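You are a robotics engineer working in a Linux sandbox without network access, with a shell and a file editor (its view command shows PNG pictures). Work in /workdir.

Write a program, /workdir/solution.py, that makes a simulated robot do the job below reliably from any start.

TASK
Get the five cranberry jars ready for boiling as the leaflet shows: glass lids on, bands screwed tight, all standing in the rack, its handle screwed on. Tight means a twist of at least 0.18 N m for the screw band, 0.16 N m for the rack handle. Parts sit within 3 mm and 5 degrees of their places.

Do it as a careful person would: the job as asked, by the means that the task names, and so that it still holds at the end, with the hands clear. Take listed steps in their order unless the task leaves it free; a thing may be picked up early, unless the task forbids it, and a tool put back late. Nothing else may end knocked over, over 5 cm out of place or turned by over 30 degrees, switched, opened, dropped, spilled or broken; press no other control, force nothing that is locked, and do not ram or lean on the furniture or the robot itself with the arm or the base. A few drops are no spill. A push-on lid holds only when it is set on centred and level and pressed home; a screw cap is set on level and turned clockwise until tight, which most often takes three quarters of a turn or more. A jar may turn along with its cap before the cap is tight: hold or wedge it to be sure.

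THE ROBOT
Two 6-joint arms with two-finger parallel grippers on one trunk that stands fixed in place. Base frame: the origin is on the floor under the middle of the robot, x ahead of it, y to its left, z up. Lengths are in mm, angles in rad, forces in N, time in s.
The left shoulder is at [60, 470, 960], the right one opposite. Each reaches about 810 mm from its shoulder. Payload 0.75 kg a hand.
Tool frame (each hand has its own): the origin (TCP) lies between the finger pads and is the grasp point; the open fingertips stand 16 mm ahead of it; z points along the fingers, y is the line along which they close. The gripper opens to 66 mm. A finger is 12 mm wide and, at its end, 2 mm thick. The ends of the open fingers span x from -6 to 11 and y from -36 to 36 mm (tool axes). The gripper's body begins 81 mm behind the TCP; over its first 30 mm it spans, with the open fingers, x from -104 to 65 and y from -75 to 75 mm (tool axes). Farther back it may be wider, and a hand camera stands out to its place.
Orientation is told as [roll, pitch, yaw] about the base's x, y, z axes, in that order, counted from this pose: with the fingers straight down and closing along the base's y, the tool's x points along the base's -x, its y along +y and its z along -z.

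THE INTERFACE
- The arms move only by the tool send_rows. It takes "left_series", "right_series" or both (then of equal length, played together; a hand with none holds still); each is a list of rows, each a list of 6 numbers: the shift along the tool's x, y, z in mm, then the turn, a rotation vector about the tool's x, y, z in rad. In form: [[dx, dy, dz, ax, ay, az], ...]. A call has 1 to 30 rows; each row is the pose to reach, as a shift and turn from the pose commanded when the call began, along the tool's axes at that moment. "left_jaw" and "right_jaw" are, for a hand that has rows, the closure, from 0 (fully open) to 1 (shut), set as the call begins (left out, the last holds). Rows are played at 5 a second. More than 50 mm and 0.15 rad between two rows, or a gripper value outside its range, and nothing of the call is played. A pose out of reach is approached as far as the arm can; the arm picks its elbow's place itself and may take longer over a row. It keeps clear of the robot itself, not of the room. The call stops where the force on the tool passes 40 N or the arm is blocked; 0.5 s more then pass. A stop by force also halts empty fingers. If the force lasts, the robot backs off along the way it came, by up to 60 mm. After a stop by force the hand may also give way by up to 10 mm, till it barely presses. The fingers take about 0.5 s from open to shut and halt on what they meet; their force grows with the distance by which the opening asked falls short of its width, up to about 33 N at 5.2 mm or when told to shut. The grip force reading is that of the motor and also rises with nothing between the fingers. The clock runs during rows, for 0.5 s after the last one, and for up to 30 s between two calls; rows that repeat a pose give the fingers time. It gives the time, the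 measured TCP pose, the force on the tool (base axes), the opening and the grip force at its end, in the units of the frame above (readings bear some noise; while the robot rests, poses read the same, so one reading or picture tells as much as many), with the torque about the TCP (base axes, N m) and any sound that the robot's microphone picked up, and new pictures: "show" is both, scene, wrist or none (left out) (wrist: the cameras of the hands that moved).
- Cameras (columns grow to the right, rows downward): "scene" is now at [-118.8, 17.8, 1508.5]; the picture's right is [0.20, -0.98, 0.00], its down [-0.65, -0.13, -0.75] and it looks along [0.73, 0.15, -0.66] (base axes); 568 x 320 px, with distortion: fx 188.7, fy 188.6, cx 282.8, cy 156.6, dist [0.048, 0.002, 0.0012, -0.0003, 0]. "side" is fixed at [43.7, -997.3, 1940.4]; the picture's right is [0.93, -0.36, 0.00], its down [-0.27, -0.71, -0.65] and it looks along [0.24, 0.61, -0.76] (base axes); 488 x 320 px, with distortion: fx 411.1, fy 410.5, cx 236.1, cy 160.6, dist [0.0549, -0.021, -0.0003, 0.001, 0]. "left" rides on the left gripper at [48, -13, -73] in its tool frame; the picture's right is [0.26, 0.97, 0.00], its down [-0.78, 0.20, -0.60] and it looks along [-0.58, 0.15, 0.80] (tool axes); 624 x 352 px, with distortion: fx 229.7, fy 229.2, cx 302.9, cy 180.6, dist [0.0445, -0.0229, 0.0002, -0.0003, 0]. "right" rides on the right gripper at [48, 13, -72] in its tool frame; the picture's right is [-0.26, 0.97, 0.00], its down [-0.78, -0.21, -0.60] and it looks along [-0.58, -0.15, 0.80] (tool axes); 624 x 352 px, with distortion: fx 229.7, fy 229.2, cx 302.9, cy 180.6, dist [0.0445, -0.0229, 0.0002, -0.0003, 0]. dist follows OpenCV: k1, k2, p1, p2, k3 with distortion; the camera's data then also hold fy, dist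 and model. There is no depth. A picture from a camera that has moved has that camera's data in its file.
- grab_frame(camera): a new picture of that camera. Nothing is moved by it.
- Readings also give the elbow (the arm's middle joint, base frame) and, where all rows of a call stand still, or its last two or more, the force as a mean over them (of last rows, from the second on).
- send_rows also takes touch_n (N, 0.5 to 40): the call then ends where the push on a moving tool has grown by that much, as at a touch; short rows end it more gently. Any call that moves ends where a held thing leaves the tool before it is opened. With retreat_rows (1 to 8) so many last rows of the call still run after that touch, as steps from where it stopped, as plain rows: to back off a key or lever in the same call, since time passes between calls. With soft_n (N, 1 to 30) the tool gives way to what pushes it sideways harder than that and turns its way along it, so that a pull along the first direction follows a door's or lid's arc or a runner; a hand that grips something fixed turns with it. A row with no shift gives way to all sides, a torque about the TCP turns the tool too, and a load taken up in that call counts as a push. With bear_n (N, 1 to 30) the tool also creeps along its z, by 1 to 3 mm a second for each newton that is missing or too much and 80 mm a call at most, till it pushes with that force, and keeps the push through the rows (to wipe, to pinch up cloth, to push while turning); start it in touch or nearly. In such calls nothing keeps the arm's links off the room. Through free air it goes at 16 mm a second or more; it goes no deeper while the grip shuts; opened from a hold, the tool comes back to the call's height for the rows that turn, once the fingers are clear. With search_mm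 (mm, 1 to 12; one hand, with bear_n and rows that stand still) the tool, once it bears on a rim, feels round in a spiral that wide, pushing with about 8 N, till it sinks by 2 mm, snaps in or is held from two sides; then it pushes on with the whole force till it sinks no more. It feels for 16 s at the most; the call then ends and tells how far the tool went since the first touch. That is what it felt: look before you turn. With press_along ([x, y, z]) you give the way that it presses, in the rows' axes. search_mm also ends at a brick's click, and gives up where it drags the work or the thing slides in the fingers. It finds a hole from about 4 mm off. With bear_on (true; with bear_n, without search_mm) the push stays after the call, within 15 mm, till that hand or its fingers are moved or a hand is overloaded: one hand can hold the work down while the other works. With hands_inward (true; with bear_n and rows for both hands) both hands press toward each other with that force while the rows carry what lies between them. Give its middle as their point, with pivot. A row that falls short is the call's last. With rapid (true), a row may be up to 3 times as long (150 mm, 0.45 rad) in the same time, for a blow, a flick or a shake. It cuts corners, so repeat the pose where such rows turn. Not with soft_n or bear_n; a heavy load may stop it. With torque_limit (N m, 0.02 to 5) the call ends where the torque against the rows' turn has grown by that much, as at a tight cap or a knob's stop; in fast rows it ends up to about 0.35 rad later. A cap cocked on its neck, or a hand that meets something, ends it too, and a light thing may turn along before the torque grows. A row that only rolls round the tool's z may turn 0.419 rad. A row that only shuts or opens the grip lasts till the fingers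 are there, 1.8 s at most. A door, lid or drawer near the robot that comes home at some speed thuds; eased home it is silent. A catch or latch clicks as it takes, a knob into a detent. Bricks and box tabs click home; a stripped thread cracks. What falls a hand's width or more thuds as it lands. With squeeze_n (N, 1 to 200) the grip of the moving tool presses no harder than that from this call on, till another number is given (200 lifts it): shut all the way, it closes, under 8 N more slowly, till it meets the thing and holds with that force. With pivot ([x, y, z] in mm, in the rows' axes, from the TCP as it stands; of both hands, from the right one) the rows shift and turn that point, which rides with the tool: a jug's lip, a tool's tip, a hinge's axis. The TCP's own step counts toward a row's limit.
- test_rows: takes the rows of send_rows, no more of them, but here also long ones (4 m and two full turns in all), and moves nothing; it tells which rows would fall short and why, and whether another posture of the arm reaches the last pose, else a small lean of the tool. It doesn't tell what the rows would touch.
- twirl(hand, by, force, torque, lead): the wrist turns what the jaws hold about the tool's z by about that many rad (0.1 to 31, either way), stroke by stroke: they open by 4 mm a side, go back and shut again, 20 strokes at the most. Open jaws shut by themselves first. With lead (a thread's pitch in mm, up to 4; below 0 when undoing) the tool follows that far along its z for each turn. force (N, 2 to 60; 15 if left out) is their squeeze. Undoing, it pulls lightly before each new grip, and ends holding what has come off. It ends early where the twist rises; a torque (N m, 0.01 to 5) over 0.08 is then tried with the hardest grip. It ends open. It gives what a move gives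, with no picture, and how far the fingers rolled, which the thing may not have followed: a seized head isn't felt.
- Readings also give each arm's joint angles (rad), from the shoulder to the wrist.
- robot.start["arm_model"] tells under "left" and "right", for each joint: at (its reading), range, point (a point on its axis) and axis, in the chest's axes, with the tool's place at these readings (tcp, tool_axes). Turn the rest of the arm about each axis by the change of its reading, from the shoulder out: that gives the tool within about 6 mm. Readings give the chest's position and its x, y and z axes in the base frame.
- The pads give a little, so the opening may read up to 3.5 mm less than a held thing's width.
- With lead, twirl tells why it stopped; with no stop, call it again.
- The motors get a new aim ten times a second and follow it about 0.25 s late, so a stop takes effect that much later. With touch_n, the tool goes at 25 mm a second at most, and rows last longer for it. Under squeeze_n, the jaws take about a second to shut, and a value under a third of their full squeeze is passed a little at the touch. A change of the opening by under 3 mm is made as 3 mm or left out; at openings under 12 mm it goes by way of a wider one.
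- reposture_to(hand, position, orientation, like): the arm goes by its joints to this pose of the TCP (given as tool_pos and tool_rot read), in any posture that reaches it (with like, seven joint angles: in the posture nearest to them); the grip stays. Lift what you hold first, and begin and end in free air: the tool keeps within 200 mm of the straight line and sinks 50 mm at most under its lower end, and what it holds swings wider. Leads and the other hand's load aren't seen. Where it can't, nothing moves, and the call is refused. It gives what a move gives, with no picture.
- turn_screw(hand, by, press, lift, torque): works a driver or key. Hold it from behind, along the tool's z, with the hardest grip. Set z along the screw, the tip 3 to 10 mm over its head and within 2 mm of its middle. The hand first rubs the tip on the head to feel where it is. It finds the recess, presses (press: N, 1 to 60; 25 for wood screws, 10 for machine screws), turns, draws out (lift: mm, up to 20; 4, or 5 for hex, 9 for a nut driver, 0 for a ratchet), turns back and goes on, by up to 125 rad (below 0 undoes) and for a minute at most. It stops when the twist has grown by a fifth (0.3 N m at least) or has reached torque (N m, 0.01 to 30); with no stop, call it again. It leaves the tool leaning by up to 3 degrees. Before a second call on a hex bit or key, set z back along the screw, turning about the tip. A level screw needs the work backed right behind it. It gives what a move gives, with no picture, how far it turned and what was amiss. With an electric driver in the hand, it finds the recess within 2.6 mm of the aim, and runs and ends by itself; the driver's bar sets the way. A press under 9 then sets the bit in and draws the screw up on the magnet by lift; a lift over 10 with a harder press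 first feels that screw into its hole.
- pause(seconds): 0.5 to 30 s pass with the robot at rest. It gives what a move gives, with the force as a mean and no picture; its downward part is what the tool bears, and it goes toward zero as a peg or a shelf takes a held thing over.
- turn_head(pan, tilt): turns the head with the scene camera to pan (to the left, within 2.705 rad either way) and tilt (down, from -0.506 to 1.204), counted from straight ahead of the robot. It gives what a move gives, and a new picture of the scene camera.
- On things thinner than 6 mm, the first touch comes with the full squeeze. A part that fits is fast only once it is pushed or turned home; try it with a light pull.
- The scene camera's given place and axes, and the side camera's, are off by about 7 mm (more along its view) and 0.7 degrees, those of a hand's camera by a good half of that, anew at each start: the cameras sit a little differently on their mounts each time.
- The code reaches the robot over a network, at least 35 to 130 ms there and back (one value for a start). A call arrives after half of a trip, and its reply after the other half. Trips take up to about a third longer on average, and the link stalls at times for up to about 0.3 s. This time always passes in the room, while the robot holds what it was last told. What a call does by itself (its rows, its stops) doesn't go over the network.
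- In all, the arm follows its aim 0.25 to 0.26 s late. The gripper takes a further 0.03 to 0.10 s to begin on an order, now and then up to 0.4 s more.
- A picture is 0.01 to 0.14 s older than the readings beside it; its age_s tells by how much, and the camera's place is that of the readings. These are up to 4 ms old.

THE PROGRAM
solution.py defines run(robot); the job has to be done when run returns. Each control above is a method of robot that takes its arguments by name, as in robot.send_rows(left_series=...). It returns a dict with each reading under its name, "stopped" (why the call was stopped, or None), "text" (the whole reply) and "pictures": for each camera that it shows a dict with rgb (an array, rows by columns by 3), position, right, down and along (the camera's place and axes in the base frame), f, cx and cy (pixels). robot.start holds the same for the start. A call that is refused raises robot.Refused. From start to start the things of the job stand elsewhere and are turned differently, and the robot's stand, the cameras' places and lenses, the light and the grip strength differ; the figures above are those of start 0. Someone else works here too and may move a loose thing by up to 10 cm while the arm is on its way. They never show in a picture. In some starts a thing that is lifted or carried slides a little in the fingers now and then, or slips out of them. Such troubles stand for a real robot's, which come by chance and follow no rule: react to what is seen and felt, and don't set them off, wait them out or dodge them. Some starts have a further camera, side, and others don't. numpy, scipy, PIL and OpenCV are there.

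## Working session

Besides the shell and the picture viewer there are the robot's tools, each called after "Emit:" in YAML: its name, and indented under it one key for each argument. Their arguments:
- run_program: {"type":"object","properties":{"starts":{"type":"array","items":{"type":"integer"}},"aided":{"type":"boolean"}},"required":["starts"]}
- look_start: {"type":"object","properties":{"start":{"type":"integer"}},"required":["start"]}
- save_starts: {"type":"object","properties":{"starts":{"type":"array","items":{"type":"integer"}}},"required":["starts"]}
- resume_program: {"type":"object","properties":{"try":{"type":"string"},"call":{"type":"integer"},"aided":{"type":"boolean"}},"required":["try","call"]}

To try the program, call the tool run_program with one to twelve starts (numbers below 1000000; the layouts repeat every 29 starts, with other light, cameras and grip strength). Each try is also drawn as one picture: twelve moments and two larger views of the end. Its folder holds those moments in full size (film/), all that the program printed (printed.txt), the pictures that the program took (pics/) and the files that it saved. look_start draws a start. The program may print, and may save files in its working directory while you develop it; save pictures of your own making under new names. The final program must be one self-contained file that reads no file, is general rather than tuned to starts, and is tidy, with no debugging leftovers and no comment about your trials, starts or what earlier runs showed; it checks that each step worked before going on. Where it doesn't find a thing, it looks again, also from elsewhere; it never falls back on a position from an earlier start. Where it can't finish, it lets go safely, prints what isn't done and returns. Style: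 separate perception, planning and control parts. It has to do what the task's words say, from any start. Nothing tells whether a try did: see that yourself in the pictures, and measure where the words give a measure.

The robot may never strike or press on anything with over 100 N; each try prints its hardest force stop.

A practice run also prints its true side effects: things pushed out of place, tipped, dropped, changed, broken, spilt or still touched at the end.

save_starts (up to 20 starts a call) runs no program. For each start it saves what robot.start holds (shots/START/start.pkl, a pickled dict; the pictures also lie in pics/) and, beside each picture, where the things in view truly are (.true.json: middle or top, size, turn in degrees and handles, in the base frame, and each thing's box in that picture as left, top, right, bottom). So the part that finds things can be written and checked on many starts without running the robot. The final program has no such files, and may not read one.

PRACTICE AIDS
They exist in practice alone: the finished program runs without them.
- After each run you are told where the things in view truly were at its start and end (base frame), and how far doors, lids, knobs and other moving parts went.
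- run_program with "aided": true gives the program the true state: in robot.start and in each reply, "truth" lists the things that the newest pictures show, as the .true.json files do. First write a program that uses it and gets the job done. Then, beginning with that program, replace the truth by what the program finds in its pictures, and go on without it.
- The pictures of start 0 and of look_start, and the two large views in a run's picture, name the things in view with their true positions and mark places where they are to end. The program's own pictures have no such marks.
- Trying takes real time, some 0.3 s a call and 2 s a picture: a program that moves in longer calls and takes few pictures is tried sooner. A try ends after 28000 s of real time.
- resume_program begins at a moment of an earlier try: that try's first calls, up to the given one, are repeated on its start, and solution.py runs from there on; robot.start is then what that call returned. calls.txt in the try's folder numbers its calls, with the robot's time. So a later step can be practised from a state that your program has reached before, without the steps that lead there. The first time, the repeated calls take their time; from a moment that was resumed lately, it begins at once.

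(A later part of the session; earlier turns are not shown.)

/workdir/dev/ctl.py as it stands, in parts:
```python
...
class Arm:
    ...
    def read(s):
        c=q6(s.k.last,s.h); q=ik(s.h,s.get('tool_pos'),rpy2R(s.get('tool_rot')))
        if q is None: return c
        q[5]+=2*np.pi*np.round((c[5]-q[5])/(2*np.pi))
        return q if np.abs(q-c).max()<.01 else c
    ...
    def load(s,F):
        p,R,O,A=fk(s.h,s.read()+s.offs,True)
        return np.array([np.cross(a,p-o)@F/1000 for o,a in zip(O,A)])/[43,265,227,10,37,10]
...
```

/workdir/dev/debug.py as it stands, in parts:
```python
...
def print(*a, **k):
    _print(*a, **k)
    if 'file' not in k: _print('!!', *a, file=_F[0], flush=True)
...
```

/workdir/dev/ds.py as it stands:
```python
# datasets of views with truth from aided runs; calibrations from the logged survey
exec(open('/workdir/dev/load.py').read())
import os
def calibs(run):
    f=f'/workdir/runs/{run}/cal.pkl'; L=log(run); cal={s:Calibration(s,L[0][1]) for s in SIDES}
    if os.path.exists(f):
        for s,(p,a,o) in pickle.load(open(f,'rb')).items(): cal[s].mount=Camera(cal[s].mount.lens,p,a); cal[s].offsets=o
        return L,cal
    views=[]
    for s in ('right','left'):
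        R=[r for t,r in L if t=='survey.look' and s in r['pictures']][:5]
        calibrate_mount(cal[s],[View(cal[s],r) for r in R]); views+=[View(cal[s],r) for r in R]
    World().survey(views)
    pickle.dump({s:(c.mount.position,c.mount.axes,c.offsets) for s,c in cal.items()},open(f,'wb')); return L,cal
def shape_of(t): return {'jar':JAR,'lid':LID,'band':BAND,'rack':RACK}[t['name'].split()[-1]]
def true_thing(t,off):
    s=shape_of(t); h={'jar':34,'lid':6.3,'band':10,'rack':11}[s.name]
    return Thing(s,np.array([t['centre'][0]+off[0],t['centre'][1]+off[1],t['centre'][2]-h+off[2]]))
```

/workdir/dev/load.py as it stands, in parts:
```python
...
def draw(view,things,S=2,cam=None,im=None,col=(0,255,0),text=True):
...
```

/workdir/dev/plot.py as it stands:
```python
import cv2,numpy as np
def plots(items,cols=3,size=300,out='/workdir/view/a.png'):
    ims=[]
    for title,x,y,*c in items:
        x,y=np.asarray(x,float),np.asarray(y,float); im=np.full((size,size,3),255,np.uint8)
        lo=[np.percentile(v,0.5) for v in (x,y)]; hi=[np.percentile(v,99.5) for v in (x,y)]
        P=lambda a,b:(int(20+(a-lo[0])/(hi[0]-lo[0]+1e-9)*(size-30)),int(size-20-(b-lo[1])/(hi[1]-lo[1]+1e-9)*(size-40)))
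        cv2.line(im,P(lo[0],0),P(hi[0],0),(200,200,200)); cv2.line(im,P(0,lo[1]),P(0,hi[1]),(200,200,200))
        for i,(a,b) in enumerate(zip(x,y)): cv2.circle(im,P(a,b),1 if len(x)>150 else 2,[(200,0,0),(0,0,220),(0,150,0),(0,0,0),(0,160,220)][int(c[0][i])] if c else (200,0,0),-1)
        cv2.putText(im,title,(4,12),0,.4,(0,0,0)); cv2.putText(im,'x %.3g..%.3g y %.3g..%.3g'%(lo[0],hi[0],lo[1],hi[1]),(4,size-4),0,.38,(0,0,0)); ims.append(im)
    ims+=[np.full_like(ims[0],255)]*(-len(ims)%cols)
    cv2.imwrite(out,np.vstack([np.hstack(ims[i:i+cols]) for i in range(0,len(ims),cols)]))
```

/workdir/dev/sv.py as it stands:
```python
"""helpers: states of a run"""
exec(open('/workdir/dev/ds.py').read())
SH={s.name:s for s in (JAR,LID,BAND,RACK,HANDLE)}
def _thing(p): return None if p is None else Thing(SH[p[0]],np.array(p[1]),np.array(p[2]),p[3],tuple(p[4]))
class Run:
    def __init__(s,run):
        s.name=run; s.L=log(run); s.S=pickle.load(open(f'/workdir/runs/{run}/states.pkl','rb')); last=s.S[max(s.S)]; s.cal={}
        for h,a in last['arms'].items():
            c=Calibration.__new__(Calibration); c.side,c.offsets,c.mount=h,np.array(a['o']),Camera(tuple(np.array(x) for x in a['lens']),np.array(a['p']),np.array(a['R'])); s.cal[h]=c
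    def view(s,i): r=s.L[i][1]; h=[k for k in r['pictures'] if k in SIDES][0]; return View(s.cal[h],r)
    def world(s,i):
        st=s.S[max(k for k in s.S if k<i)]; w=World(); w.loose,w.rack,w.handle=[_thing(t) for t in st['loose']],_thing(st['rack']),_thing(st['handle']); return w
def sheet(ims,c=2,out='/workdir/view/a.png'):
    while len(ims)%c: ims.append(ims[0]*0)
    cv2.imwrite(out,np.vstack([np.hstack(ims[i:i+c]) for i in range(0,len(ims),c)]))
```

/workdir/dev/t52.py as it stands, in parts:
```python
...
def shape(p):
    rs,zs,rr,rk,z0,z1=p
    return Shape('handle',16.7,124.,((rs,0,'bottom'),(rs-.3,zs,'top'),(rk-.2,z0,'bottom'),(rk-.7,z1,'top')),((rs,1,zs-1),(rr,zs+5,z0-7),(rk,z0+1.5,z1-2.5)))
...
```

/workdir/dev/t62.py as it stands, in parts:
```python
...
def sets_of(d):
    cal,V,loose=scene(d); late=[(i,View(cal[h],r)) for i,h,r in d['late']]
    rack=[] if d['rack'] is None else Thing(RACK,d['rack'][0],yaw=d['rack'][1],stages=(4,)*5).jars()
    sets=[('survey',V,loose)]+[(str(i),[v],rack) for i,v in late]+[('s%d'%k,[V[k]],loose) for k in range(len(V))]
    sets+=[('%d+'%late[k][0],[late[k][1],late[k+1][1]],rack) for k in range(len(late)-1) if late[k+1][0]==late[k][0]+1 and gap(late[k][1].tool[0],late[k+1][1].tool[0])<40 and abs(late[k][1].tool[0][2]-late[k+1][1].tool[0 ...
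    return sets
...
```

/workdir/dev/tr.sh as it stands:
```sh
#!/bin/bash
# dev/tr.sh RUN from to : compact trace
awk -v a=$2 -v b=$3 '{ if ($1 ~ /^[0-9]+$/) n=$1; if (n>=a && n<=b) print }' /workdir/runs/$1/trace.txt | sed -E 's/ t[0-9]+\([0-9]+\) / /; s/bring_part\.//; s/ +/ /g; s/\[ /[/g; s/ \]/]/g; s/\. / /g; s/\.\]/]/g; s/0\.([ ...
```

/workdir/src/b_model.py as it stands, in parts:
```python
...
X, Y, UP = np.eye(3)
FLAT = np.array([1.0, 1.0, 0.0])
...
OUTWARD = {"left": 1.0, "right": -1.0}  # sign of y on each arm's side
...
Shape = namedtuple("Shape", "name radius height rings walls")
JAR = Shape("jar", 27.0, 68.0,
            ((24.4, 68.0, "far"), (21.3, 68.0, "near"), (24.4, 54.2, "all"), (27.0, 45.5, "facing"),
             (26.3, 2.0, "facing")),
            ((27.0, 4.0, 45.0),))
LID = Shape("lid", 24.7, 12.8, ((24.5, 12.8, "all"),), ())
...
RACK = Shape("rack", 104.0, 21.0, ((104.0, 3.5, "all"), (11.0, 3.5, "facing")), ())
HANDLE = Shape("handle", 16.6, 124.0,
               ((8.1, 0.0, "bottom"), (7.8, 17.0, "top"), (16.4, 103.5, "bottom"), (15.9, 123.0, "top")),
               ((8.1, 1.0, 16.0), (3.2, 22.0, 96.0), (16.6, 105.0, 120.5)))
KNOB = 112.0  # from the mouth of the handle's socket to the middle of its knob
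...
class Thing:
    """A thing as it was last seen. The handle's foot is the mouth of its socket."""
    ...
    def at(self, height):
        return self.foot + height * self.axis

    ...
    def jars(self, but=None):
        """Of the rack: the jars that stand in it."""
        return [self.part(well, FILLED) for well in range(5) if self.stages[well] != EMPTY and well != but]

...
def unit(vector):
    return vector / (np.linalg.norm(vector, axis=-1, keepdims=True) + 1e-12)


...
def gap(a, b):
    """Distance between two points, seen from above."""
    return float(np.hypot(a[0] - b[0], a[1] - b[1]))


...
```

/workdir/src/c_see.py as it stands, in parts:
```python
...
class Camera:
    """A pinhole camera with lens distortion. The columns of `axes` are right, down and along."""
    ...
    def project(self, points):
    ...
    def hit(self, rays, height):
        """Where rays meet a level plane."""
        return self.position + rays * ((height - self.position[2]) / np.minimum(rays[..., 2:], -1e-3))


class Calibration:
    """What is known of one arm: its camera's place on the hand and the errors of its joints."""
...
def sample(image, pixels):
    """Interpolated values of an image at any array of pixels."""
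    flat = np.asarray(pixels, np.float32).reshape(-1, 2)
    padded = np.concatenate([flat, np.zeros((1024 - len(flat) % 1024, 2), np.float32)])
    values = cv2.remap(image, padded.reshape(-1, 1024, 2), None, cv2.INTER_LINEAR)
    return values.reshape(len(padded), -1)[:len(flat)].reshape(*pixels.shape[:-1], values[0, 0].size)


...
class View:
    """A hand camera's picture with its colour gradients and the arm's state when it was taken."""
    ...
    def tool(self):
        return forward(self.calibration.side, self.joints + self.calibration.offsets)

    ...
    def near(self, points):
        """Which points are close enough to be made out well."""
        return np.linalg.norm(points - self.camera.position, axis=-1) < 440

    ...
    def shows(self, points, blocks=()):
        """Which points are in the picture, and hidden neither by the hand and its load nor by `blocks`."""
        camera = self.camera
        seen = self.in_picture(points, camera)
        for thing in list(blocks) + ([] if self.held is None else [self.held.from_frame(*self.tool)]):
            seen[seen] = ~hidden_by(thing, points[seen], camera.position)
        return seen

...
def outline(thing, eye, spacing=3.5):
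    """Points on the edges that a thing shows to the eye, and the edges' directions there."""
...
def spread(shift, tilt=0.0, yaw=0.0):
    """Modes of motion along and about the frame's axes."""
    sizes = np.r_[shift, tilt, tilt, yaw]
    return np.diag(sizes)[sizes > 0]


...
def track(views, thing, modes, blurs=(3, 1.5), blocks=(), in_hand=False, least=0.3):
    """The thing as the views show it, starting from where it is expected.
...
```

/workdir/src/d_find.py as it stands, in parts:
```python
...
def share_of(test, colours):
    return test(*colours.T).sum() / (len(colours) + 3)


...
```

```bash
cd /workdir && cat > dev/t66.py <<'E'
src=open('/workdir/dev/t62.py').read().split("if __name__")[0]; exec(src)
R=pickle.load(open('dev/t62.pkl','rb'))
def grey(*ch): return np.clip(1.6-7*np.ptp(ch,axis=0)/(np.max(ch,axis=0)+25),0,1)
def sc(view,thing,rings,blocks):
    camera=view.camera; points=outline(Thing(Shape("probe",0,0,rings,()),thing.foot,thing.axis),camera.position,2.5)[0]
    return sample(view.colour,camera.project(points[view.shows(points,blocks)]))
PARTS=[[(5.,z,'all') for z in (4,9,14)],[(2.,z,'all') for z in range(24,92,6)],[(10.,z,'all') for z in (106,112,118)]]
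def feats(d):
    out=[]; S={n:(vs,o) for n,vs,o in sets_of(d)}
    for r in R:
        if r[0]!=d['run'] or r[6]<.25: continue
        vs,o=S[r[1]]; f=Thing(HANDLE,r[4],r[5]); vs=[v for v in vs if v.near(f.at(KNOB))]
        if not vs: continue
        C=[np.vstack([sc(v,f,p,o) for v in vs]) for p in PARTS]
        ok=r[3] or (r[0]=='015_start55' and gap(r[4],[709,393])<12)
        out.append((r,ok,[r[6]]+[share_of(grey,c) for c in C]+[share_of(black,C[2]),share_of(grey,np.vstack(C[:2])),share_of(lambda *c:grey(*c)*np.clip(np.max(c,axis=0)/130,0,1),np.vstack(C[:2]))]))
    return out
with Pool(2) as p: X_=sum(p.map(feats,D,1),[])
pickle.dump(X_,open('dev/t66.pkl','wb'))
E
python3 dev/t66.py; cat > dev/t67.py <<'E'
import pickle,numpy as np
np.set_printoptions(suppress=True,precision=2,linewidth=200)
X_=pickle.load(open('/workdir/dev/t66.pkl','rb')); ok=np.array([x[1] for x in X_]); A=np.array([x[2] for x in X_]); name=np.array([x[0][1] for x in X_])
close=np.array([n.endswith('+') for n in name])
def show(t,s):
    lo=np.percentile(s[ok],3); print(t,'true',np.percentile(s[ok],[0,1,3,10,50]),'pairs',np.sort(s[ok&close])[:4],'| false',np.sort(s[~ok])[-6:],'n>true3%',(s[~ok]>lo).sum(),'pairs',np.sort(s[~ok&close])[-3:])
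m,gs,gr,gk,bk,gm,st=A.T
show('m',m); show('m+.4g3',m+.4*(gs+gr+gk)/3); show('m+.2(gm+bk)',m+.2*(gm+bk)); show('m+.2(st+bk)',m+.2*(st+bk)); show('m+.3st+.15bk',m+.3*st+.15*bk);show('m+.3st+.15gk',m+.3*st+.15*gk); show('m+.4sqrt',m+.4*np.sqrt(st*bk)); show('m*sqrt',m*(st*bk)**.25);  show('m+.3st',m+.3*st)
E
python3 dev/t67.py
```

```text
m true [0.32 0.36 0.39 0.44 0.55] pairs [0.35 0.35 0.4  0.4 ] | false [0.53 0.54 0.54 0.55 0.56 0.56] n>true3% 109 pairs [0.31 0.31 0.34]
m+.4g3 true [0.61 0.69 0.7  0.76 0.9 ] pairs [0.71 0.71 0.73 0.74] | false [0.74 0.74 0.76 0.76 0.76 0.8 ] n>true3% 9 pairs [0.55 0.64 0.65]
m+.2(gm+bk) true [0.6  0.64 0.7  0.76 0.86] pairs [0.7  0.71 0.71 0.71] | false [0.72 0.73 0.73 0.74 0.77 0.86] n>true3% 12 pairs [0.54 0.59 0.6 ]
m+.2(st+bk) true [0.59 0.63 0.69 0.74 0.85] pairs [0.69 0.69 0.7  0.7 ] | false [0.68 0.68 0.68 0.69 0.7  0.85] n>true3% 2 pairs [0.51 0.56 0.57]
m+.3st+.15bk true [0.64 0.66 0.72 0.77 0.9 ] pairs [0.72 0.72 0.75 0.76] | false [0.71 0.71 0.72 0.72 0.74 0.9 ] n>true3% 4 pairs [0.56 0.61 0.62]
m+.3st+.15gk true [0.64 0.72 0.74 0.78 0.92] pairs [0.74 0.75 0.75 0.75] | false [0.75 0.75 0.76 0.78 0.79 0.85] n>true3% 6 pairs [0.58 0.65 0.65]
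m+.4sqrt true [0.49 0.6  0.65 0.74 0.84] pairs [0.69 0.69 0.7  0.7 ] | false [0.67 0.68 0.68 0.68 0.7  0.85] n>true3% 10 pairs [0.5  0.55 0.57]
m*sqrt true [0.   0.   0.31 0.38 0.46] pairs [0.33 0.33 0.34 0.34] | false [0.31 0.32 0.33 0.34 0.34 0.47] n>true3% 7 pairs [0.2  0.24 0.25]
m+.3st true [0.54 0.59 0.62 0.68 0.79] pairs [0.6  0.6  0.63 0.64] | false [0.62 0.63 0.64 0.65 0.71 0.76] n>true3% 7 pairs [0.52 0.54 0.54]
```

```bash
cd /workdir; sh dev/tr.sh 021_start92 137 166 | cut -c1-150; python3 dev/lp.py 021_start92 141 149 159 166 -c 2 -s 2 --crop 130 100 500 352; python3 dev/lp.py 021_start92 -l | tr ' ' '\n' | grep -E "^1[3-9][0-9]" | tr '\n' ' '
```

```text
137 r insert.aim_at_well.look [313.9 -64.5 867.2] z(-.000 -.002) F [5 5 -1] Tz -.07 w 55.2 PIC 
 held band [3 0 21.3] ax(-.001 .000) m.00 -> band [3.5 -0.1 18] ax(-.025 -.000) m.72 est [314.2 -64 874.2]
 part 3 lid [261.9 -47.8 810.5] ax(.002 .004) m.89 rel [2.2 -3.3 -2] 
138 r insert [261.8 -48.3 831.7] z(.011 .026) F [1 0 2] Tz .04 w 55.2 
139 r insert.lower [262.4 -47.6 821.3] z(.012 .021) F [-1 -4 9] Tz .06 w 55.2 
 lower off [0.8 0.6 5.3]
140 r insert.hoist [261.4 -49.5 830.2] z(.008 .017) F [2 3 -2] Tz .04 w 55.2 
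141 r insert.lower [262.7 -47.3 821.5] z(.013 .023) F [-1 -5 9] Tz .05 w 55.2 
 lower off [1 0.9 5.5]
142 r insert.hoist [262.8 -46.6 830.7] z(.017 .033) F [3 3 -1] Tz .03 w 55.2 
143 r insert.lower [262.5 -47.3 821.3] z(.012 .026) F [-1 -5 10] Tz -.01 w 55.2 
 lower off [0.8 0.8 5.3]
144 r insert.hoist [262 -47.5 831] z(.013 .031) F [1 1 -3] Tz .05 w 55.2 
145 r insert.aim_at_well.look [312.5 -64.6 865.7] z(.015 .028) F [-4 -4 -1] Tz -.06 w 55.2 PIC 
 held band [3.5 -0.1 18] ax(-.025 -.000) m.72 -> band [4 -0.1 17.1] ax(-.052 .004) m.75 est [312.6 -64.5 873.6]
 part 3 lid [262.6 -45.3 811] ax(.002 .004) m.82 rel [2.9 -0.7 -1.5] 
146 r insert [263.8 -44.5 832.8] z(.018 .049) F [1 2 2] Tz .06 w 55.2 
147 r insert.lower [263.6 -46.2 821.3] z(.010 .037) F [-2 -5 11] Tz -.03 w 55.0 
 lower off [1.1 -1 5.9]
148 r insert.hoist [263.8 -45.2 830.2] z(.015 .048) F [3 4 -2] Tz .04 w 55.0 
149 r insert.lower [265.4 -46 819.4] z(.016 .038) F [-1 -4 7] Tz .05 w 54.8 
 lower off [1.1 -0.9 4]
150 r insert.lower [265.9 -44.7 819.4] z(.018 .043) F [-2 -7 12] Tz .03 w 54.8 
 lower off [1.6 0.4 8.9]
151 r insert.lower [265.5 -44.9 819.1] z(.015 .043) F [-4 -7 13] Tz .07 w 54.8 
 lower off [1.2 0.3 8.7]
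152 r insert.hoist [265.6 -46.4 829.3] z(.019 .045) F [2 2 -3] Tz .05 w 54.8 
153 r insert.lower [265.7 -39.1 824.4] z(.017 .071) F [-1 -3 10] Tz -.02 w 54.8 
 lower off [2.3 4.5 9]
154 r insert.hoist [265.6 -39.2 831.1] z(.020 .077) F [3 6 -2] Tz .04 w 54.8 
155 r insert.aim_at_well.look [312.6 -67.6 863] z(.016 .047) F [-0 0 -2] Tz -.06 w 54.8 PIC 
 held band [4 -0.1 17.1] ax(-.052 .004) m.75 -> band [4 -0.1 17.1] ax(-.052 .004) m.75 est [312.7 -67.7 870.8]
 part 3 lid [263.1 -44.9 811.4] ax(.002 .004) m.67 rel [3.4 -0.3 -1.2] 
156 r insert [264.5 -43.9 833.9] z(.023 .055) F [0 -0 4] Tz .04 w 53.6 
157 r insert.lower [267.2 -41.5 826.5] z(.022 .064) F [-0 -4 15] Tz -.03 w 53.6 
 lower off [5.1 1.8 10.9]
158 r insert.hoist [265.8 -42.7 829.1] z(.019 .060) F [3 4 -2] Tz .04 w 53.6 
159 r insert.lower [264.3 -41.8 827.1] z(.005 .058) F [-3 -7 14] Tz -.05 w 53.6 
 lower off [3.1 2.9 11.5]
160 r insert.hoist [263.4 -43.2 829.4] z(.003 .054) F [1 2 -2] Tz .05 w 53.6 
161 r insert.lower [263.1 -44.9 820] z(-.001 .040) F [1 -2 5] Tz .07 w 53.6 
 lower off [1 1.4 4.4]
162 r insert.lower [264.4 -44.1 815] z(-.000 .037) F [0 -2 8] Tz .11 w 53.6 
 lower off [2.2 2.1 4.4]
163 r insert.lower [264.4 -44 814.9] z(.001 .038) F [0 -2 9] Tz .03 w 53.6 
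 lower off [2.3 2.3 4.3]
164 r let_go.grip [261.1 -45.5 809.2] z(-.016 .029) F [-2 -1 2] Tz -.02 w 65.6 
165 r let_go [264.2 -43.6 863.7] z(-.002 .044) F [1 -0 -3] Tz .05 w 65.6 PIC 
 part 3 band [262.9 -48.7 814.4] ax(.015 -.005) m.79 rel [3.2 -4.2 1.9] 
STEP 165 bring_part 3
166 r fetch.look [462.6 -195.6 805.5] z(.006 .002) F [-0 0 3] Tz -.04 w 65.6 PIC 
 measure band [462.9 -192.5 751] ax(.000 .000) m.64 
132r:bring_part.let_go 133r:bring_part.fetch.look 137r:bring_part.insert.aim_at_well.look 145r:bring_part.insert.aim_at_well.look 155r:bring_part.insert.aim_at_well.look 165r:bring_part.let_go 166r:bring_part.fetch.look 171r:bring_part.insert.aim_at_well.look 179r:bring_part.insert.aim_at_well.look 189r:bring_part.insert.aim_at_well.look 197r:bring_part.insert.aim_at_well.look 
```

```bash
cd /workdir && cat > dev/t68.py <<'E'
# side-view bias: aim at lid (band stage) vs lid after release, aim at jar vs lid after release; in the aim view's tool axes
exec(open('/workdir/dev/sv.py').read())
import re
for run in sys.argv[1:]:
    R=Run(run); idx=0; ev=[]
    for l in open(f'runs/{run}/trace.txt'):
        m=re.match(r'(\d+) ([lr]) t\S+ (\S+)',l)
        if m: idx,h,tag=int(m[1]),m[2],m[3]
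        m=re.match(r'\s+part (\d) (\w+) \[([^\]]*)\]',l)
        if m and 'bring_part' in tag: ev.append((int(m[1]),m[2],'aim' if tag.endswith('aim_at_well.look') else 'go' if tag.endswith('part.let_go') else 'x',h,idx,np.array(m[3].split(),float)))
    print(run)
    for w in range(5):
        first=lambda s,k:next((e for e in ev if e[0]==w and e[1]==s and e[2]==k),None)
        s=''
        for a,b,t in ((first('jar','aim'),first('lid','go'),'jaraim-lidgo'),(first('lid','aim'),first('lid','go'),'lidaim-lidgo'),(first('lid','aim'),first('band','go'),'lidaim-bandgo')):
            if a and b and a[3]==b[3]:
                ax=R.view(a[4]).tool[1]; d=(a[5]-b[5])*FLAT@ax; s+='  %s %s (%4.1f %4.1f)'%(t,a[3],d[0],d[1]*OUTWARD['left' if a[3]=='l' else 'right'])
            else: s+=' '*28
        print('  ',w,s)
E
python3 dev/t68.py 021_start87 021_start91 021_start92 021_start93 021_start94 021_start95 021_start96
```

```text
021_start87
   0   jaraim-lidgo r (-0.2  0.1)                              lidaim-bandgo l (-0.0  1.1)
   1   jaraim-lidgo r ( 1.6  0.8)                              lidaim-bandgo l ( 1.2  0.6)
   2   jaraim-lidgo r ( 0.6  0.6)  lidaim-lidgo r (-2.0  1.0)  lidaim-bandgo r ( 0.5  0.1)
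   3   jaraim-lidgo r ( 0.8  0.6)  lidaim-lidgo r ( 1.5  0.5)  lidaim-bandgo r ( 1.3  0.2)
   4   jaraim-lidgo r (-0.7  0.3)  lidaim-lidgo r (-1.2  1.6)  lidaim-bandgo r (-0.7  1.8)
021_start91
   0   jaraim-lidgo r ( 0.4 -0.2)                              lidaim-bandgo l ( 0.6  0.5)
   1   jaraim-lidgo r (-0.6  0.7)                              lidaim-bandgo l (-0.7  1.4)
   2   jaraim-lidgo r (-1.3  0.1)  lidaim-lidgo r (-1.4 -0.8)  lidaim-bandgo r (-0.9 -0.0)
   3   jaraim-lidgo r (-0.3  0.5)  lidaim-lidgo r ( 0.4 -0.1)  lidaim-bandgo r (-0.2 -1.0)
   4   jaraim-lidgo r (-0.1  0.3)  lidaim-lidgo r (-0.1  0.2)  lidaim-bandgo r ( 0.5  0.5)
021_start92
   0   jaraim-lidgo r ( 0.1 -0.3)                              lidaim-bandgo l (-1.9  0.3)
   1   jaraim-lidgo r ( 1.1 -0.3)                              lidaim-bandgo l ( 1.7  1.6)
   2   jaraim-lidgo r ( 0.1 -0.5)  lidaim-lidgo r (-0.7 -1.9)  lidaim-bandgo r (-1.7 -0.5)
   3   jaraim-lidgo r (-0.2  0.6)  lidaim-lidgo r (-1.2 -1.7)  lidaim-bandgo r (-0.4 -1.3)
   4   jaraim-lidgo r ( 0.2 -0.5)  lidaim-lidgo r (-0.7 -2.5)  lidaim-bandgo r ( 0.1 -1.7)
021_start93
   0   jaraim-lidgo r ( 0.5  1.2)                              lidaim-bandgo l ( 1.0  1.5)
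   1   jaraim-lidgo r ( 0.5 -0.9)  lidaim-lidgo r ( 2.4  2.0)  lidaim-bandgo r ( 2.0  1.8)
   2   jaraim-lidgo r ( 1.9 -0.1)  lidaim-lidgo r ( 0.9  1.8)  lidaim-bandgo r ( 0.7  1.6)
   3   jaraim-lidgo r (-1.8  1.9)  lidaim-lidgo r (-1.3  2.8)  lidaim-bandgo r (-0.8  3.2)
   4   jaraim-lidgo r ( 0.0  0.4)                              lidaim-bandgo l ( 1.1 -0.1)
021_start94
   0   jaraim-lidgo r (-0.8  0.7)  lidaim-lidgo r ( 0.6  0.8)  lidaim-bandgo r ( 0.5  0.7)
   1   jaraim-lidgo r (-0.4  0.3)                              lidaim-bandgo l ( 0.5  1.1)
   2   jaraim-lidgo r ( 1.5 -0.1)                              lidaim-bandgo l ( 1.0  0.9)
   3   jaraim-lidgo r ( 0.5  0.5)  lidaim-lidgo r (-1.4  0.4)  lidaim-bandgo r (-1.8  1.3)
   4   jaraim-lidgo r (-0.5 -0.2)  lidaim-lidgo r ( 1.9  3.4)  lidaim-bandgo r ( 3.2  4.4)
021_start95
   0   jaraim-lidgo r ( 0.1  1.1)                              lidaim-bandgo l (-0.9  0.6)
   1   jaraim-lidgo r ( 0.5 -0.6)                              lidaim-bandgo l (-0.2  1.4)
   2   jaraim-lidgo r (-0.7  0.1)  lidaim-lidgo r (-0.5  0.8)  lidaim-bandgo r ( 0.1  0.0)
   3   jaraim-lidgo r ( 1.2  0.2)  lidaim-lidgo r (-0.2  1.2)  lidaim-bandgo r ( 0.2  1.0)
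   4   jaraim-lidgo r ( 0.5  0.8)  lidaim-lidgo r ( 0.0  0.8)  lidaim-bandgo r ( 0.7 -0.1)
021_start96
   0   jaraim-lidgo r ( 0.7 -0.6)  lidaim-lidgo r ( 2.8  0.3)  lidaim-bandgo r ( 1.4  1.4)
   1   jaraim-lidgo r (-0.8  0.3)                              lidaim-bandgo l ( 0.4  0.9)
   2   jaraim-lidgo r (-0.6  0.3)                              lidaim-bandgo l (-0.5  0.3)
   3   jaraim-lidgo r ( 3.2  0.8)  lidaim-lidgo r ( 2.7  1.6)  lidaim-bandgo r (-0.4  1.1)
   4   jaraim-lidgo r (-1.4 -0.6)  lidaim-lidgo r ( 0.1 -1.2)  lidaim-bandgo r ( 1.7 -0.4)
```

```bash
cd /workdir && cat > dev/t69.py <<'E'
# dataset of views of covered jars (aim views of the band stage, after-release views of the lid stage), with the later band position
exec(open('/workdir/dev/sv.py').read())
import re
def events(run):
    idx=0; ev=[]; held=None; rack=None
    for l in open(f'runs/{run}/trace.txt'):
        m=re.match(r'(\d+) ([lr]) t\S+ (\S+)',l)
        if m: idx,h,tag=int(m[1]),m[2],m[3]
        m=re.match(r'\s+held .*-> (\w+) \[([^\]]*)\] ax\((\S+) (\S+)\)',l)
        if m: held=(idx,m[1],np.array(m[2].split(),float),float(m[3]),float(m[4]))
        m=re.match(r'\s+part (\d) (\w+) \[([^\]]*)\].* m(\S+) rel \[([^\]]*)\]',l)
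        if m and 'bring_part' in tag:
            f=np.array(m[3].split(),float)
            ev.append(dict(well=int(m[1]),shape=m[2],kind='aim' if tag.endswith('aim_at_well.look') else 'go' if tag.endswith('part.let_go') else 'x',h=h,i=idx,foot=f,m=float(m[4]),exp=f-np.array(m[5].split(),float),held=held if held and held[0]==idx else None))
    return ev
def slim(r,h): return {**{k:v for k,v in r.items() if k.startswith(h)},'pictures':{h:r['pictures'][h]}}
if __name__=='__main__':
    out=[]
    for run in sorted(f.split('/')[-1] for f in glob.glob('runs/02[0-9]_*')):
        R=Run(run); ev=events(run)
        for e in ev:
            if e['shape']!='lid' or e['kind']=='x': continue
            h='left' if e['h']=='l' else 'right'; c=R.cal[h]
            first=lambda s,k:next((x for x in ev if x['well']==e['well'] and x['shape']==s and x['kind']==k and x['h']==e['h']),None)
            if first('lid',e['kind']) is not e: continue
            w=R.world(e['i']); out.append(dict(run=run,e=e,h=h,cal=(c.mount.lens,c.mount.position,c.mount.axes,c.offsets),reply=slim(R.L[e['i']][1],h),rack=(w.rack.foot,w.rack.yaw,w.rack.stages),jar=first('jar','aim') or first('jar','go'),band=first('band','go'),go=first('lid','go')))
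    pickle.dump(out,open('dev/t69.pkl','wb')); print(len(out))
E
python3 dev/t69.py; cat > dev/cj.py <<'E'
exec(open('/workdir/dev/sv.py').read())
D=pickle.load(open('/workdir/dev/t69.pkl','rb'))
def case(d):
    c=Calibration.__new__(Calibration); lens,p,a,o=d['cal']; c.side,c.offsets,c.mount=d['h'],o,Camera(lens,p,a); e=d['e']; held=None
    if e['held']: _,n,f,x,y=e['held']; held=Thing(SH[n],f,np.array([x,y,-np.sqrt(1-x*x-y*y)]))
    return View(c,d['reply'],held),Thing(RACK,d['rack'][0],yaw=d['rack'][1],stages=d['rack'][2])
def crop(v,im,p,S,w=200,h=230):
    u=(np.array([623,351])-v.camera.project(p))*S; u=np.clip(u,[w,h],[624*S-w,352*S-h]).astype(int); return im[u[1]-h:u[1]+h,u[0]-w:u[0]+w].copy()
E
cat > dev/t70.py <<'E'
exec(open('/workdir/dev/cj.py').read())
ims=[]
for run,w in (('021_start92',4),('021_start92',3),('021_start93',3),('021_start94',4),('021_start96',0),('021_start87',2),('021_start91',3),('021_start95',0)):
    d=next(d for d in D if d['run']==run and d['e']['well']==w and d['e']['kind']=='aim'); v,rack=case(d); t=Thing(LID,d['e']['foot'])
    im=draw(v,[t],S=3,text=False); j=Thing(JAR,(d['band'] or d['e'])['foot']*FLAT+(d['jar'] or {'foot':[0,0,749]})['foot'][2]*UP); im=draw(v,[j],S=3,im=im,col=(255,255,0),text=False)
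    ims.append(crop(v,im,t.at(-15),3))
sheet(ims,4)
E
python3 dev/t70.py
```

```text
101
```

View /workdir/view/a.png

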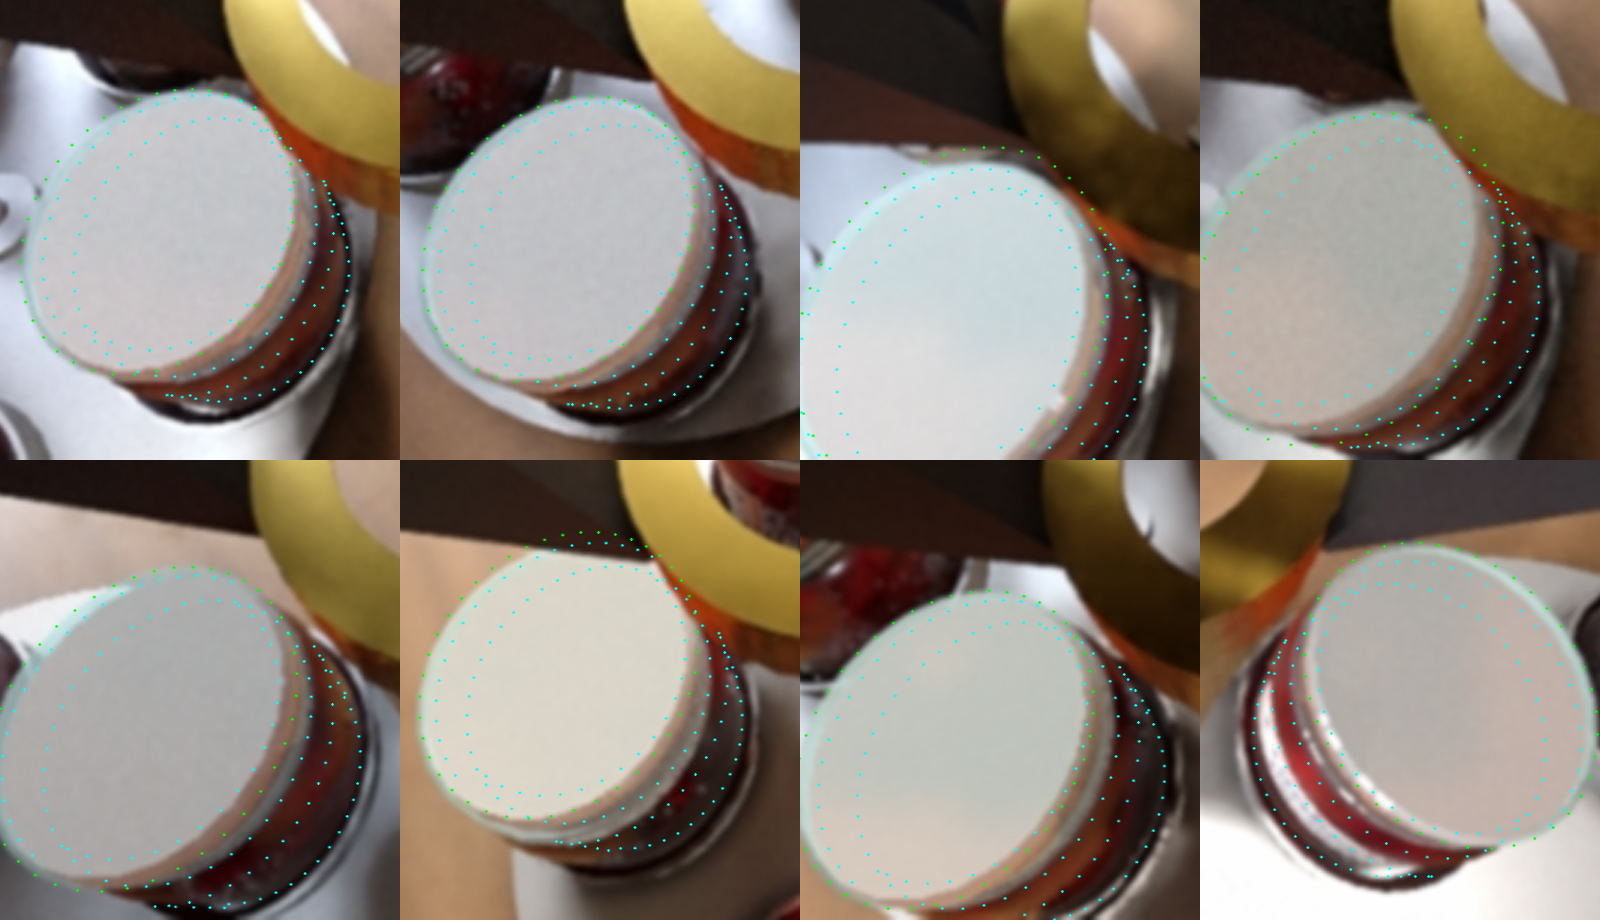

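```bash
cd /workdir && cat > dev/t71.py <<'E'
exec(open('/workdir/dev/cj.py').read())
exec(open('/workdir/dev/plot.py').read())
zs=np.arange(-24,17,.25); rs=np.arange(20,29,.1); PZ=[];PR=[];CZ=[]
for d in D:
    if d['e']['m']<.72: continue
    v,rack=case(d); t=Thing(LID,d['e']['foot']); c=v.camera; front=unit((c.position-t.foot)*FLAT); fl=np.cross(UP,front)
    def prof(pts,tang):
        sh=pts.shape[:-1]; P=pts.reshape(-1,3); seen=v.shows(P); px=c.project(P); tg=unit(c.project(P+.2*np.broadcast_to(tang,pts.shape).reshape(-1,3))-px); n=np.c_[tg[:,1],-tg[:,0]]
        g=np.linalg.norm(sample(v.gx,px)*n[:,:1]+sample(v.gy,px)*n[:,1:],axis=1); g[~seen]=np.nan; return np.nanmean(g.reshape(sh),1),np.nanmean(np.where(seen[:,None],sample(v.colour,px),np.nan).reshape(*sh,3),1)
    a=np.linspace(-.6,.6,15)[:,None]; out=np.cos(a)*front+np.sin(a)*fl; tg=np.cos(a)*fl-np.sin(a)*front
    g,col=prof(t.foot+zs[:,None,None]*UP+24.5*out,tg); PZ.append(g); CZ.append(col)
    PR.append(prof(t.at(12.8)-rs[:,None,None]*out,tg)[0])
print(len(PZ)); PZ=np.array(PZ); CZ=np.nanmedian(CZ,0)
plots([('near: median grad vs z',zs,np.nanmedian(PZ,0)),('near: 20pct',zs,np.nanpercentile(PZ,20,axis=0)),('near: red',zs,CZ[:,0]),('near: green',zs,CZ[:,1]),('far: grad vs r',rs,np.nanmedian(PR,0))])
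E
python3 dev/t71.py 2>&1 | grep -v Warn | tail -3; grep -n "imwrite" dev/plot.py
```

```text
42
12:    cv2.imwrite(out,np.vstack([np.hstack(ims[i:i+cols]) for i in range(0,len(ims),cols)]))
```

View /workdir/view/a.png

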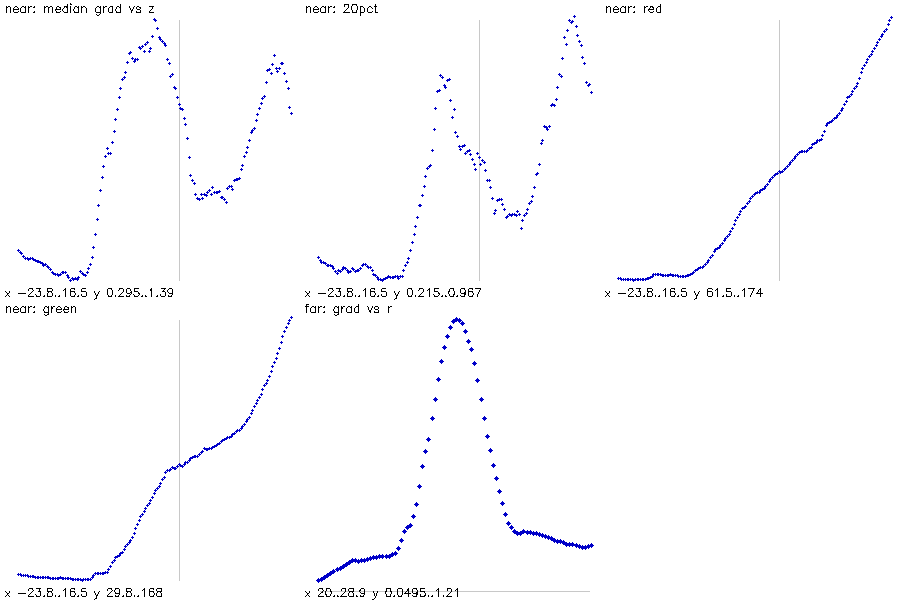

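```bash
cd /workdir && cat > dev/t72.py <<'E'
exec(open('/workdir/dev/cj.py').read())
exec(open('/workdir/dev/t69.py').read().split("if __name__")[0].split("import re",1)[1].replace("def events","import re\ndef events"))
B={}
for run in {d['run'] for d in D}:
    ev=events(run)
    for h in 'lr': z=[e['foot'][2]-749 for e in ev if e['shape']=='jar' and e['h']==h]; B[run,h]=np.median(z) if z else 0
    print(run,[np.round([e['foot'][2]-(749 if s=='jar' else 811) for e in ev if e['shape']==s and e['h']==h and e['kind']==k][:5],1).tolist() for s,h,k in (('jar','l','go'),('band','l','go'),('jar','r','aim'),('band','r','go'))])
res={}
for d in D:
    e=d['e']
    if e['kind']!='aim' or not d['band']: continue
    v,rack=case(d); ax=v.tool[1]; bl=rack.jars(but=e['well']); z=811+B[d['run'],e['h']]
    def err(f): x=(f-d['band']['foot'])*FLAT@ax; return [x[0],x[1]*OUTWARD[d['h']]]
    res.setdefault('now',[]).append(err(e['foot']))
    res.setdefault('ray',[]).append(err(v.camera.hit(e['foot']+12.8*UP-v.camera.position,z+12.8)))
    for r in (23.7,24.1,24.5):
      for sz in (0,.5):
        S=LID._replace(rings=((r,12.8,'all'),)); f=track([v],Thing(S,e['exp']*FLAT+z*UP),spread([2.5,2.5,sz]),(3,1.5),bl,least=.3)
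        res.setdefault('r%.1f sz%.1f'%(r,sz),[]).append(err(f.foot))
for k,x in res.items(): x=np.array(x); print(k,len(x),'mean',x.mean(0),'sd',x.std(0),'worst',np.sort(np.linalg.norm(x,axis=1))[-5:])
E
python3 dev/t72.py
```

```text
021_start97 [[-1.5, -0.5, -0.9, -0.3, -0.8], [], [0.2], []]
021_start92 [[0.7, 0.8, 0.9, 1.3, 0.0], [0.4, 0.9], [2.9, 3.2, 2.6, 3.2, 2.5], [3.4, 2.7, 4.1]]
021_start94 [[1.4, 1.9, 1.5, 1.5, 1.2], [0.8, 0.7], [1.0, 1.1, 0.9, 1.0, 0.8], [0.8, 1.2, 0.8]]
020_start22 [[-0.3, -0.2, 0.0, 0.5, -0.3], [-0.4, 0.0], [0.7, -0.1, 0.1, 0.2, -0.1], [0.6, 0.7, 0.9]]
020_start12 [[-0.9, -0.6, -0.5, -0.3, -0.3], [-0.7, -0.6], [1.9, 1.0, -1.8, -2.3, -2.2], [1.7, 1.6, 2.6]]
021_start87 [[0.5, -0.7, 0.6, 0.3, 0.6], [0.0, 0.0], [0.1, -0.7, -1.6, -1.1, -1.5], [-1.3, -0.6, 0.9]]
021_start91 [[-0.2, 0.1, -0.7, 0.4, 0.0], [0.3, 0.0], [1.1, 0.7, 1.0, 0.7, 0.7], [1.2, 1.6, 1.3]]
021_start96 [[-0.1, -0.5, 0.2, 0.1, 0.2], [-0.4, -0.1], [0.9, 0.8, 0.5, 1.0, 0.9], [1.8, 2.3, 2.2]]
020_start1 [[3.7, 3.2, 3.0, 2.6, 2.6], [1.9], [2.4, 1.8, 2.4, 0.7, 1.8], [1.9, 2.0, 1.8]]
021_start93 [[2.9, 2.6, 2.3, 2.2, 1.0], [1.6, 2.1], [1.0, 1.3, 0.1, 1.7, 0.1], [0.4, 0.5, -0.4]]
021_start95 [[1.0, 1.1, 1.3, -0.1, 1.2], [0.6, 0.5], [0.3, 0.6, 0.3, 0.5, -0.4], [1.0, 0.5, -0.1]]
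now 49 mean [0.07 0.66] sd [1.09 1.06] worst [2.33 2.58 2.67 3.29 5.41]
ray 49 mean [0.21 0.79] sd [1.12 0.97] worst [2.37 2.42 2.59 3.09 5.45]
r23.7 sz0.0 49 mean [0.44 0.5 ] sd [0.98 0.97] worst [2.35 2.41 2.78 2.9  2.99]
r23.7 sz0.5 49 mean [0.42 0.52] sd [1.   1.02] worst [2.4  2.76 2.91 2.92 3.43]
r24.1 sz0.0 49 mean [0.22 0.51] sd [1.02 0.88] worst [2.15 2.21 2.28 2.74 2.92]
r24.1 sz0.5 49 mean [0.19 0.49] sd [1.   0.87] worst [1.9  2.24 2.31 2.74 2.89]
r24.5 sz0.0 49 mean [0.25 0.87] sd [1.17 1.  ] worst [2.35 2.62 3.12 3.15 5.39]
r24.5 sz0.5 49 mean [0.22 0.84] sd [1.17 1.  ] worst [2.31 2.53 3.09 3.11 5.37]
```

```bash
cd /workdir && python3 - <<'E'
import glob,re,numpy as np
for f in sorted(glob.glob('runs/01[6-9]_*/trace.txt')+glob.glob('runs/02*/trace.txt')):
    T=open(f).read(); out=[]; idx=0; last=None; tag=''
    for l in T.split('\n'):
        m=re.match(r'(\d+) [lr] t(\d+)\S+ (\S+)',l)
        if m: idx,t,tag=int(m[1]),m[2],m[3]
        m=re.match(r'\s+rack (?:True rack )?\[([^\]]*)\]',l)
        if m:
            p=np.array(m[1].split(),float)
            if last is not None and 12<np.hypot(*(p-last)[:2])<150: out.append(f'RACK+{np.hypot(*(p-last)[:2]):.0f}@{idx}:{tag.split(".")[0]}')
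            last=p
        if l.startswith('!! Once') and ('where' in l or 'slipped' in l): out.append(f'{l.split()[5]}-{"moved" if "where" in l else "slip"}@{t}s'+('' if 'where' in l else ':'+tag.split('.')[-2][:6]))
    print(f.split('/')[1],' '.join(out))
E
```

```text
017_start1 jar-slip@136s:aim_at
017_start2 
017_start22 jar-slip@98s:aim_at
017_start3 
019_start1 
019_start12 RACK+26@30:draw_rack
019_start2 
019_start22 jar-slip@254s:aim_at
020_start1 jar-slip@87s:aim_at jar-moved@159s
020_start12 jar-slip@162s:aim_at lid-moved@192s lid-slip@220s:aim_at lid-slip@271s:bring_ lid-slip@402s:aim_at
020_start22 jar-slip@112s:aim_at lid-slip@250s:aim_at band-moved@303s band-moved@337s handle-moved@798s handle-moved@847s handle-moved@898s handle-moved@953s handle-moved@1002s
020_start3 rack-moved@84s rack-moved@93s rack-moved@102s rack-moved@111s rack-moved@120s rack-moved@129s
021_start87 lid-slip@188s:aim_at lid-slip@242s:bring_
021_start91 
021_start92 lid-moved@181s
021_start93 
021_start94 
021_start95 
021_start96 handle-moved@1030s
021_start97 lid-moved@220s lid-slip@380s:look_f
```

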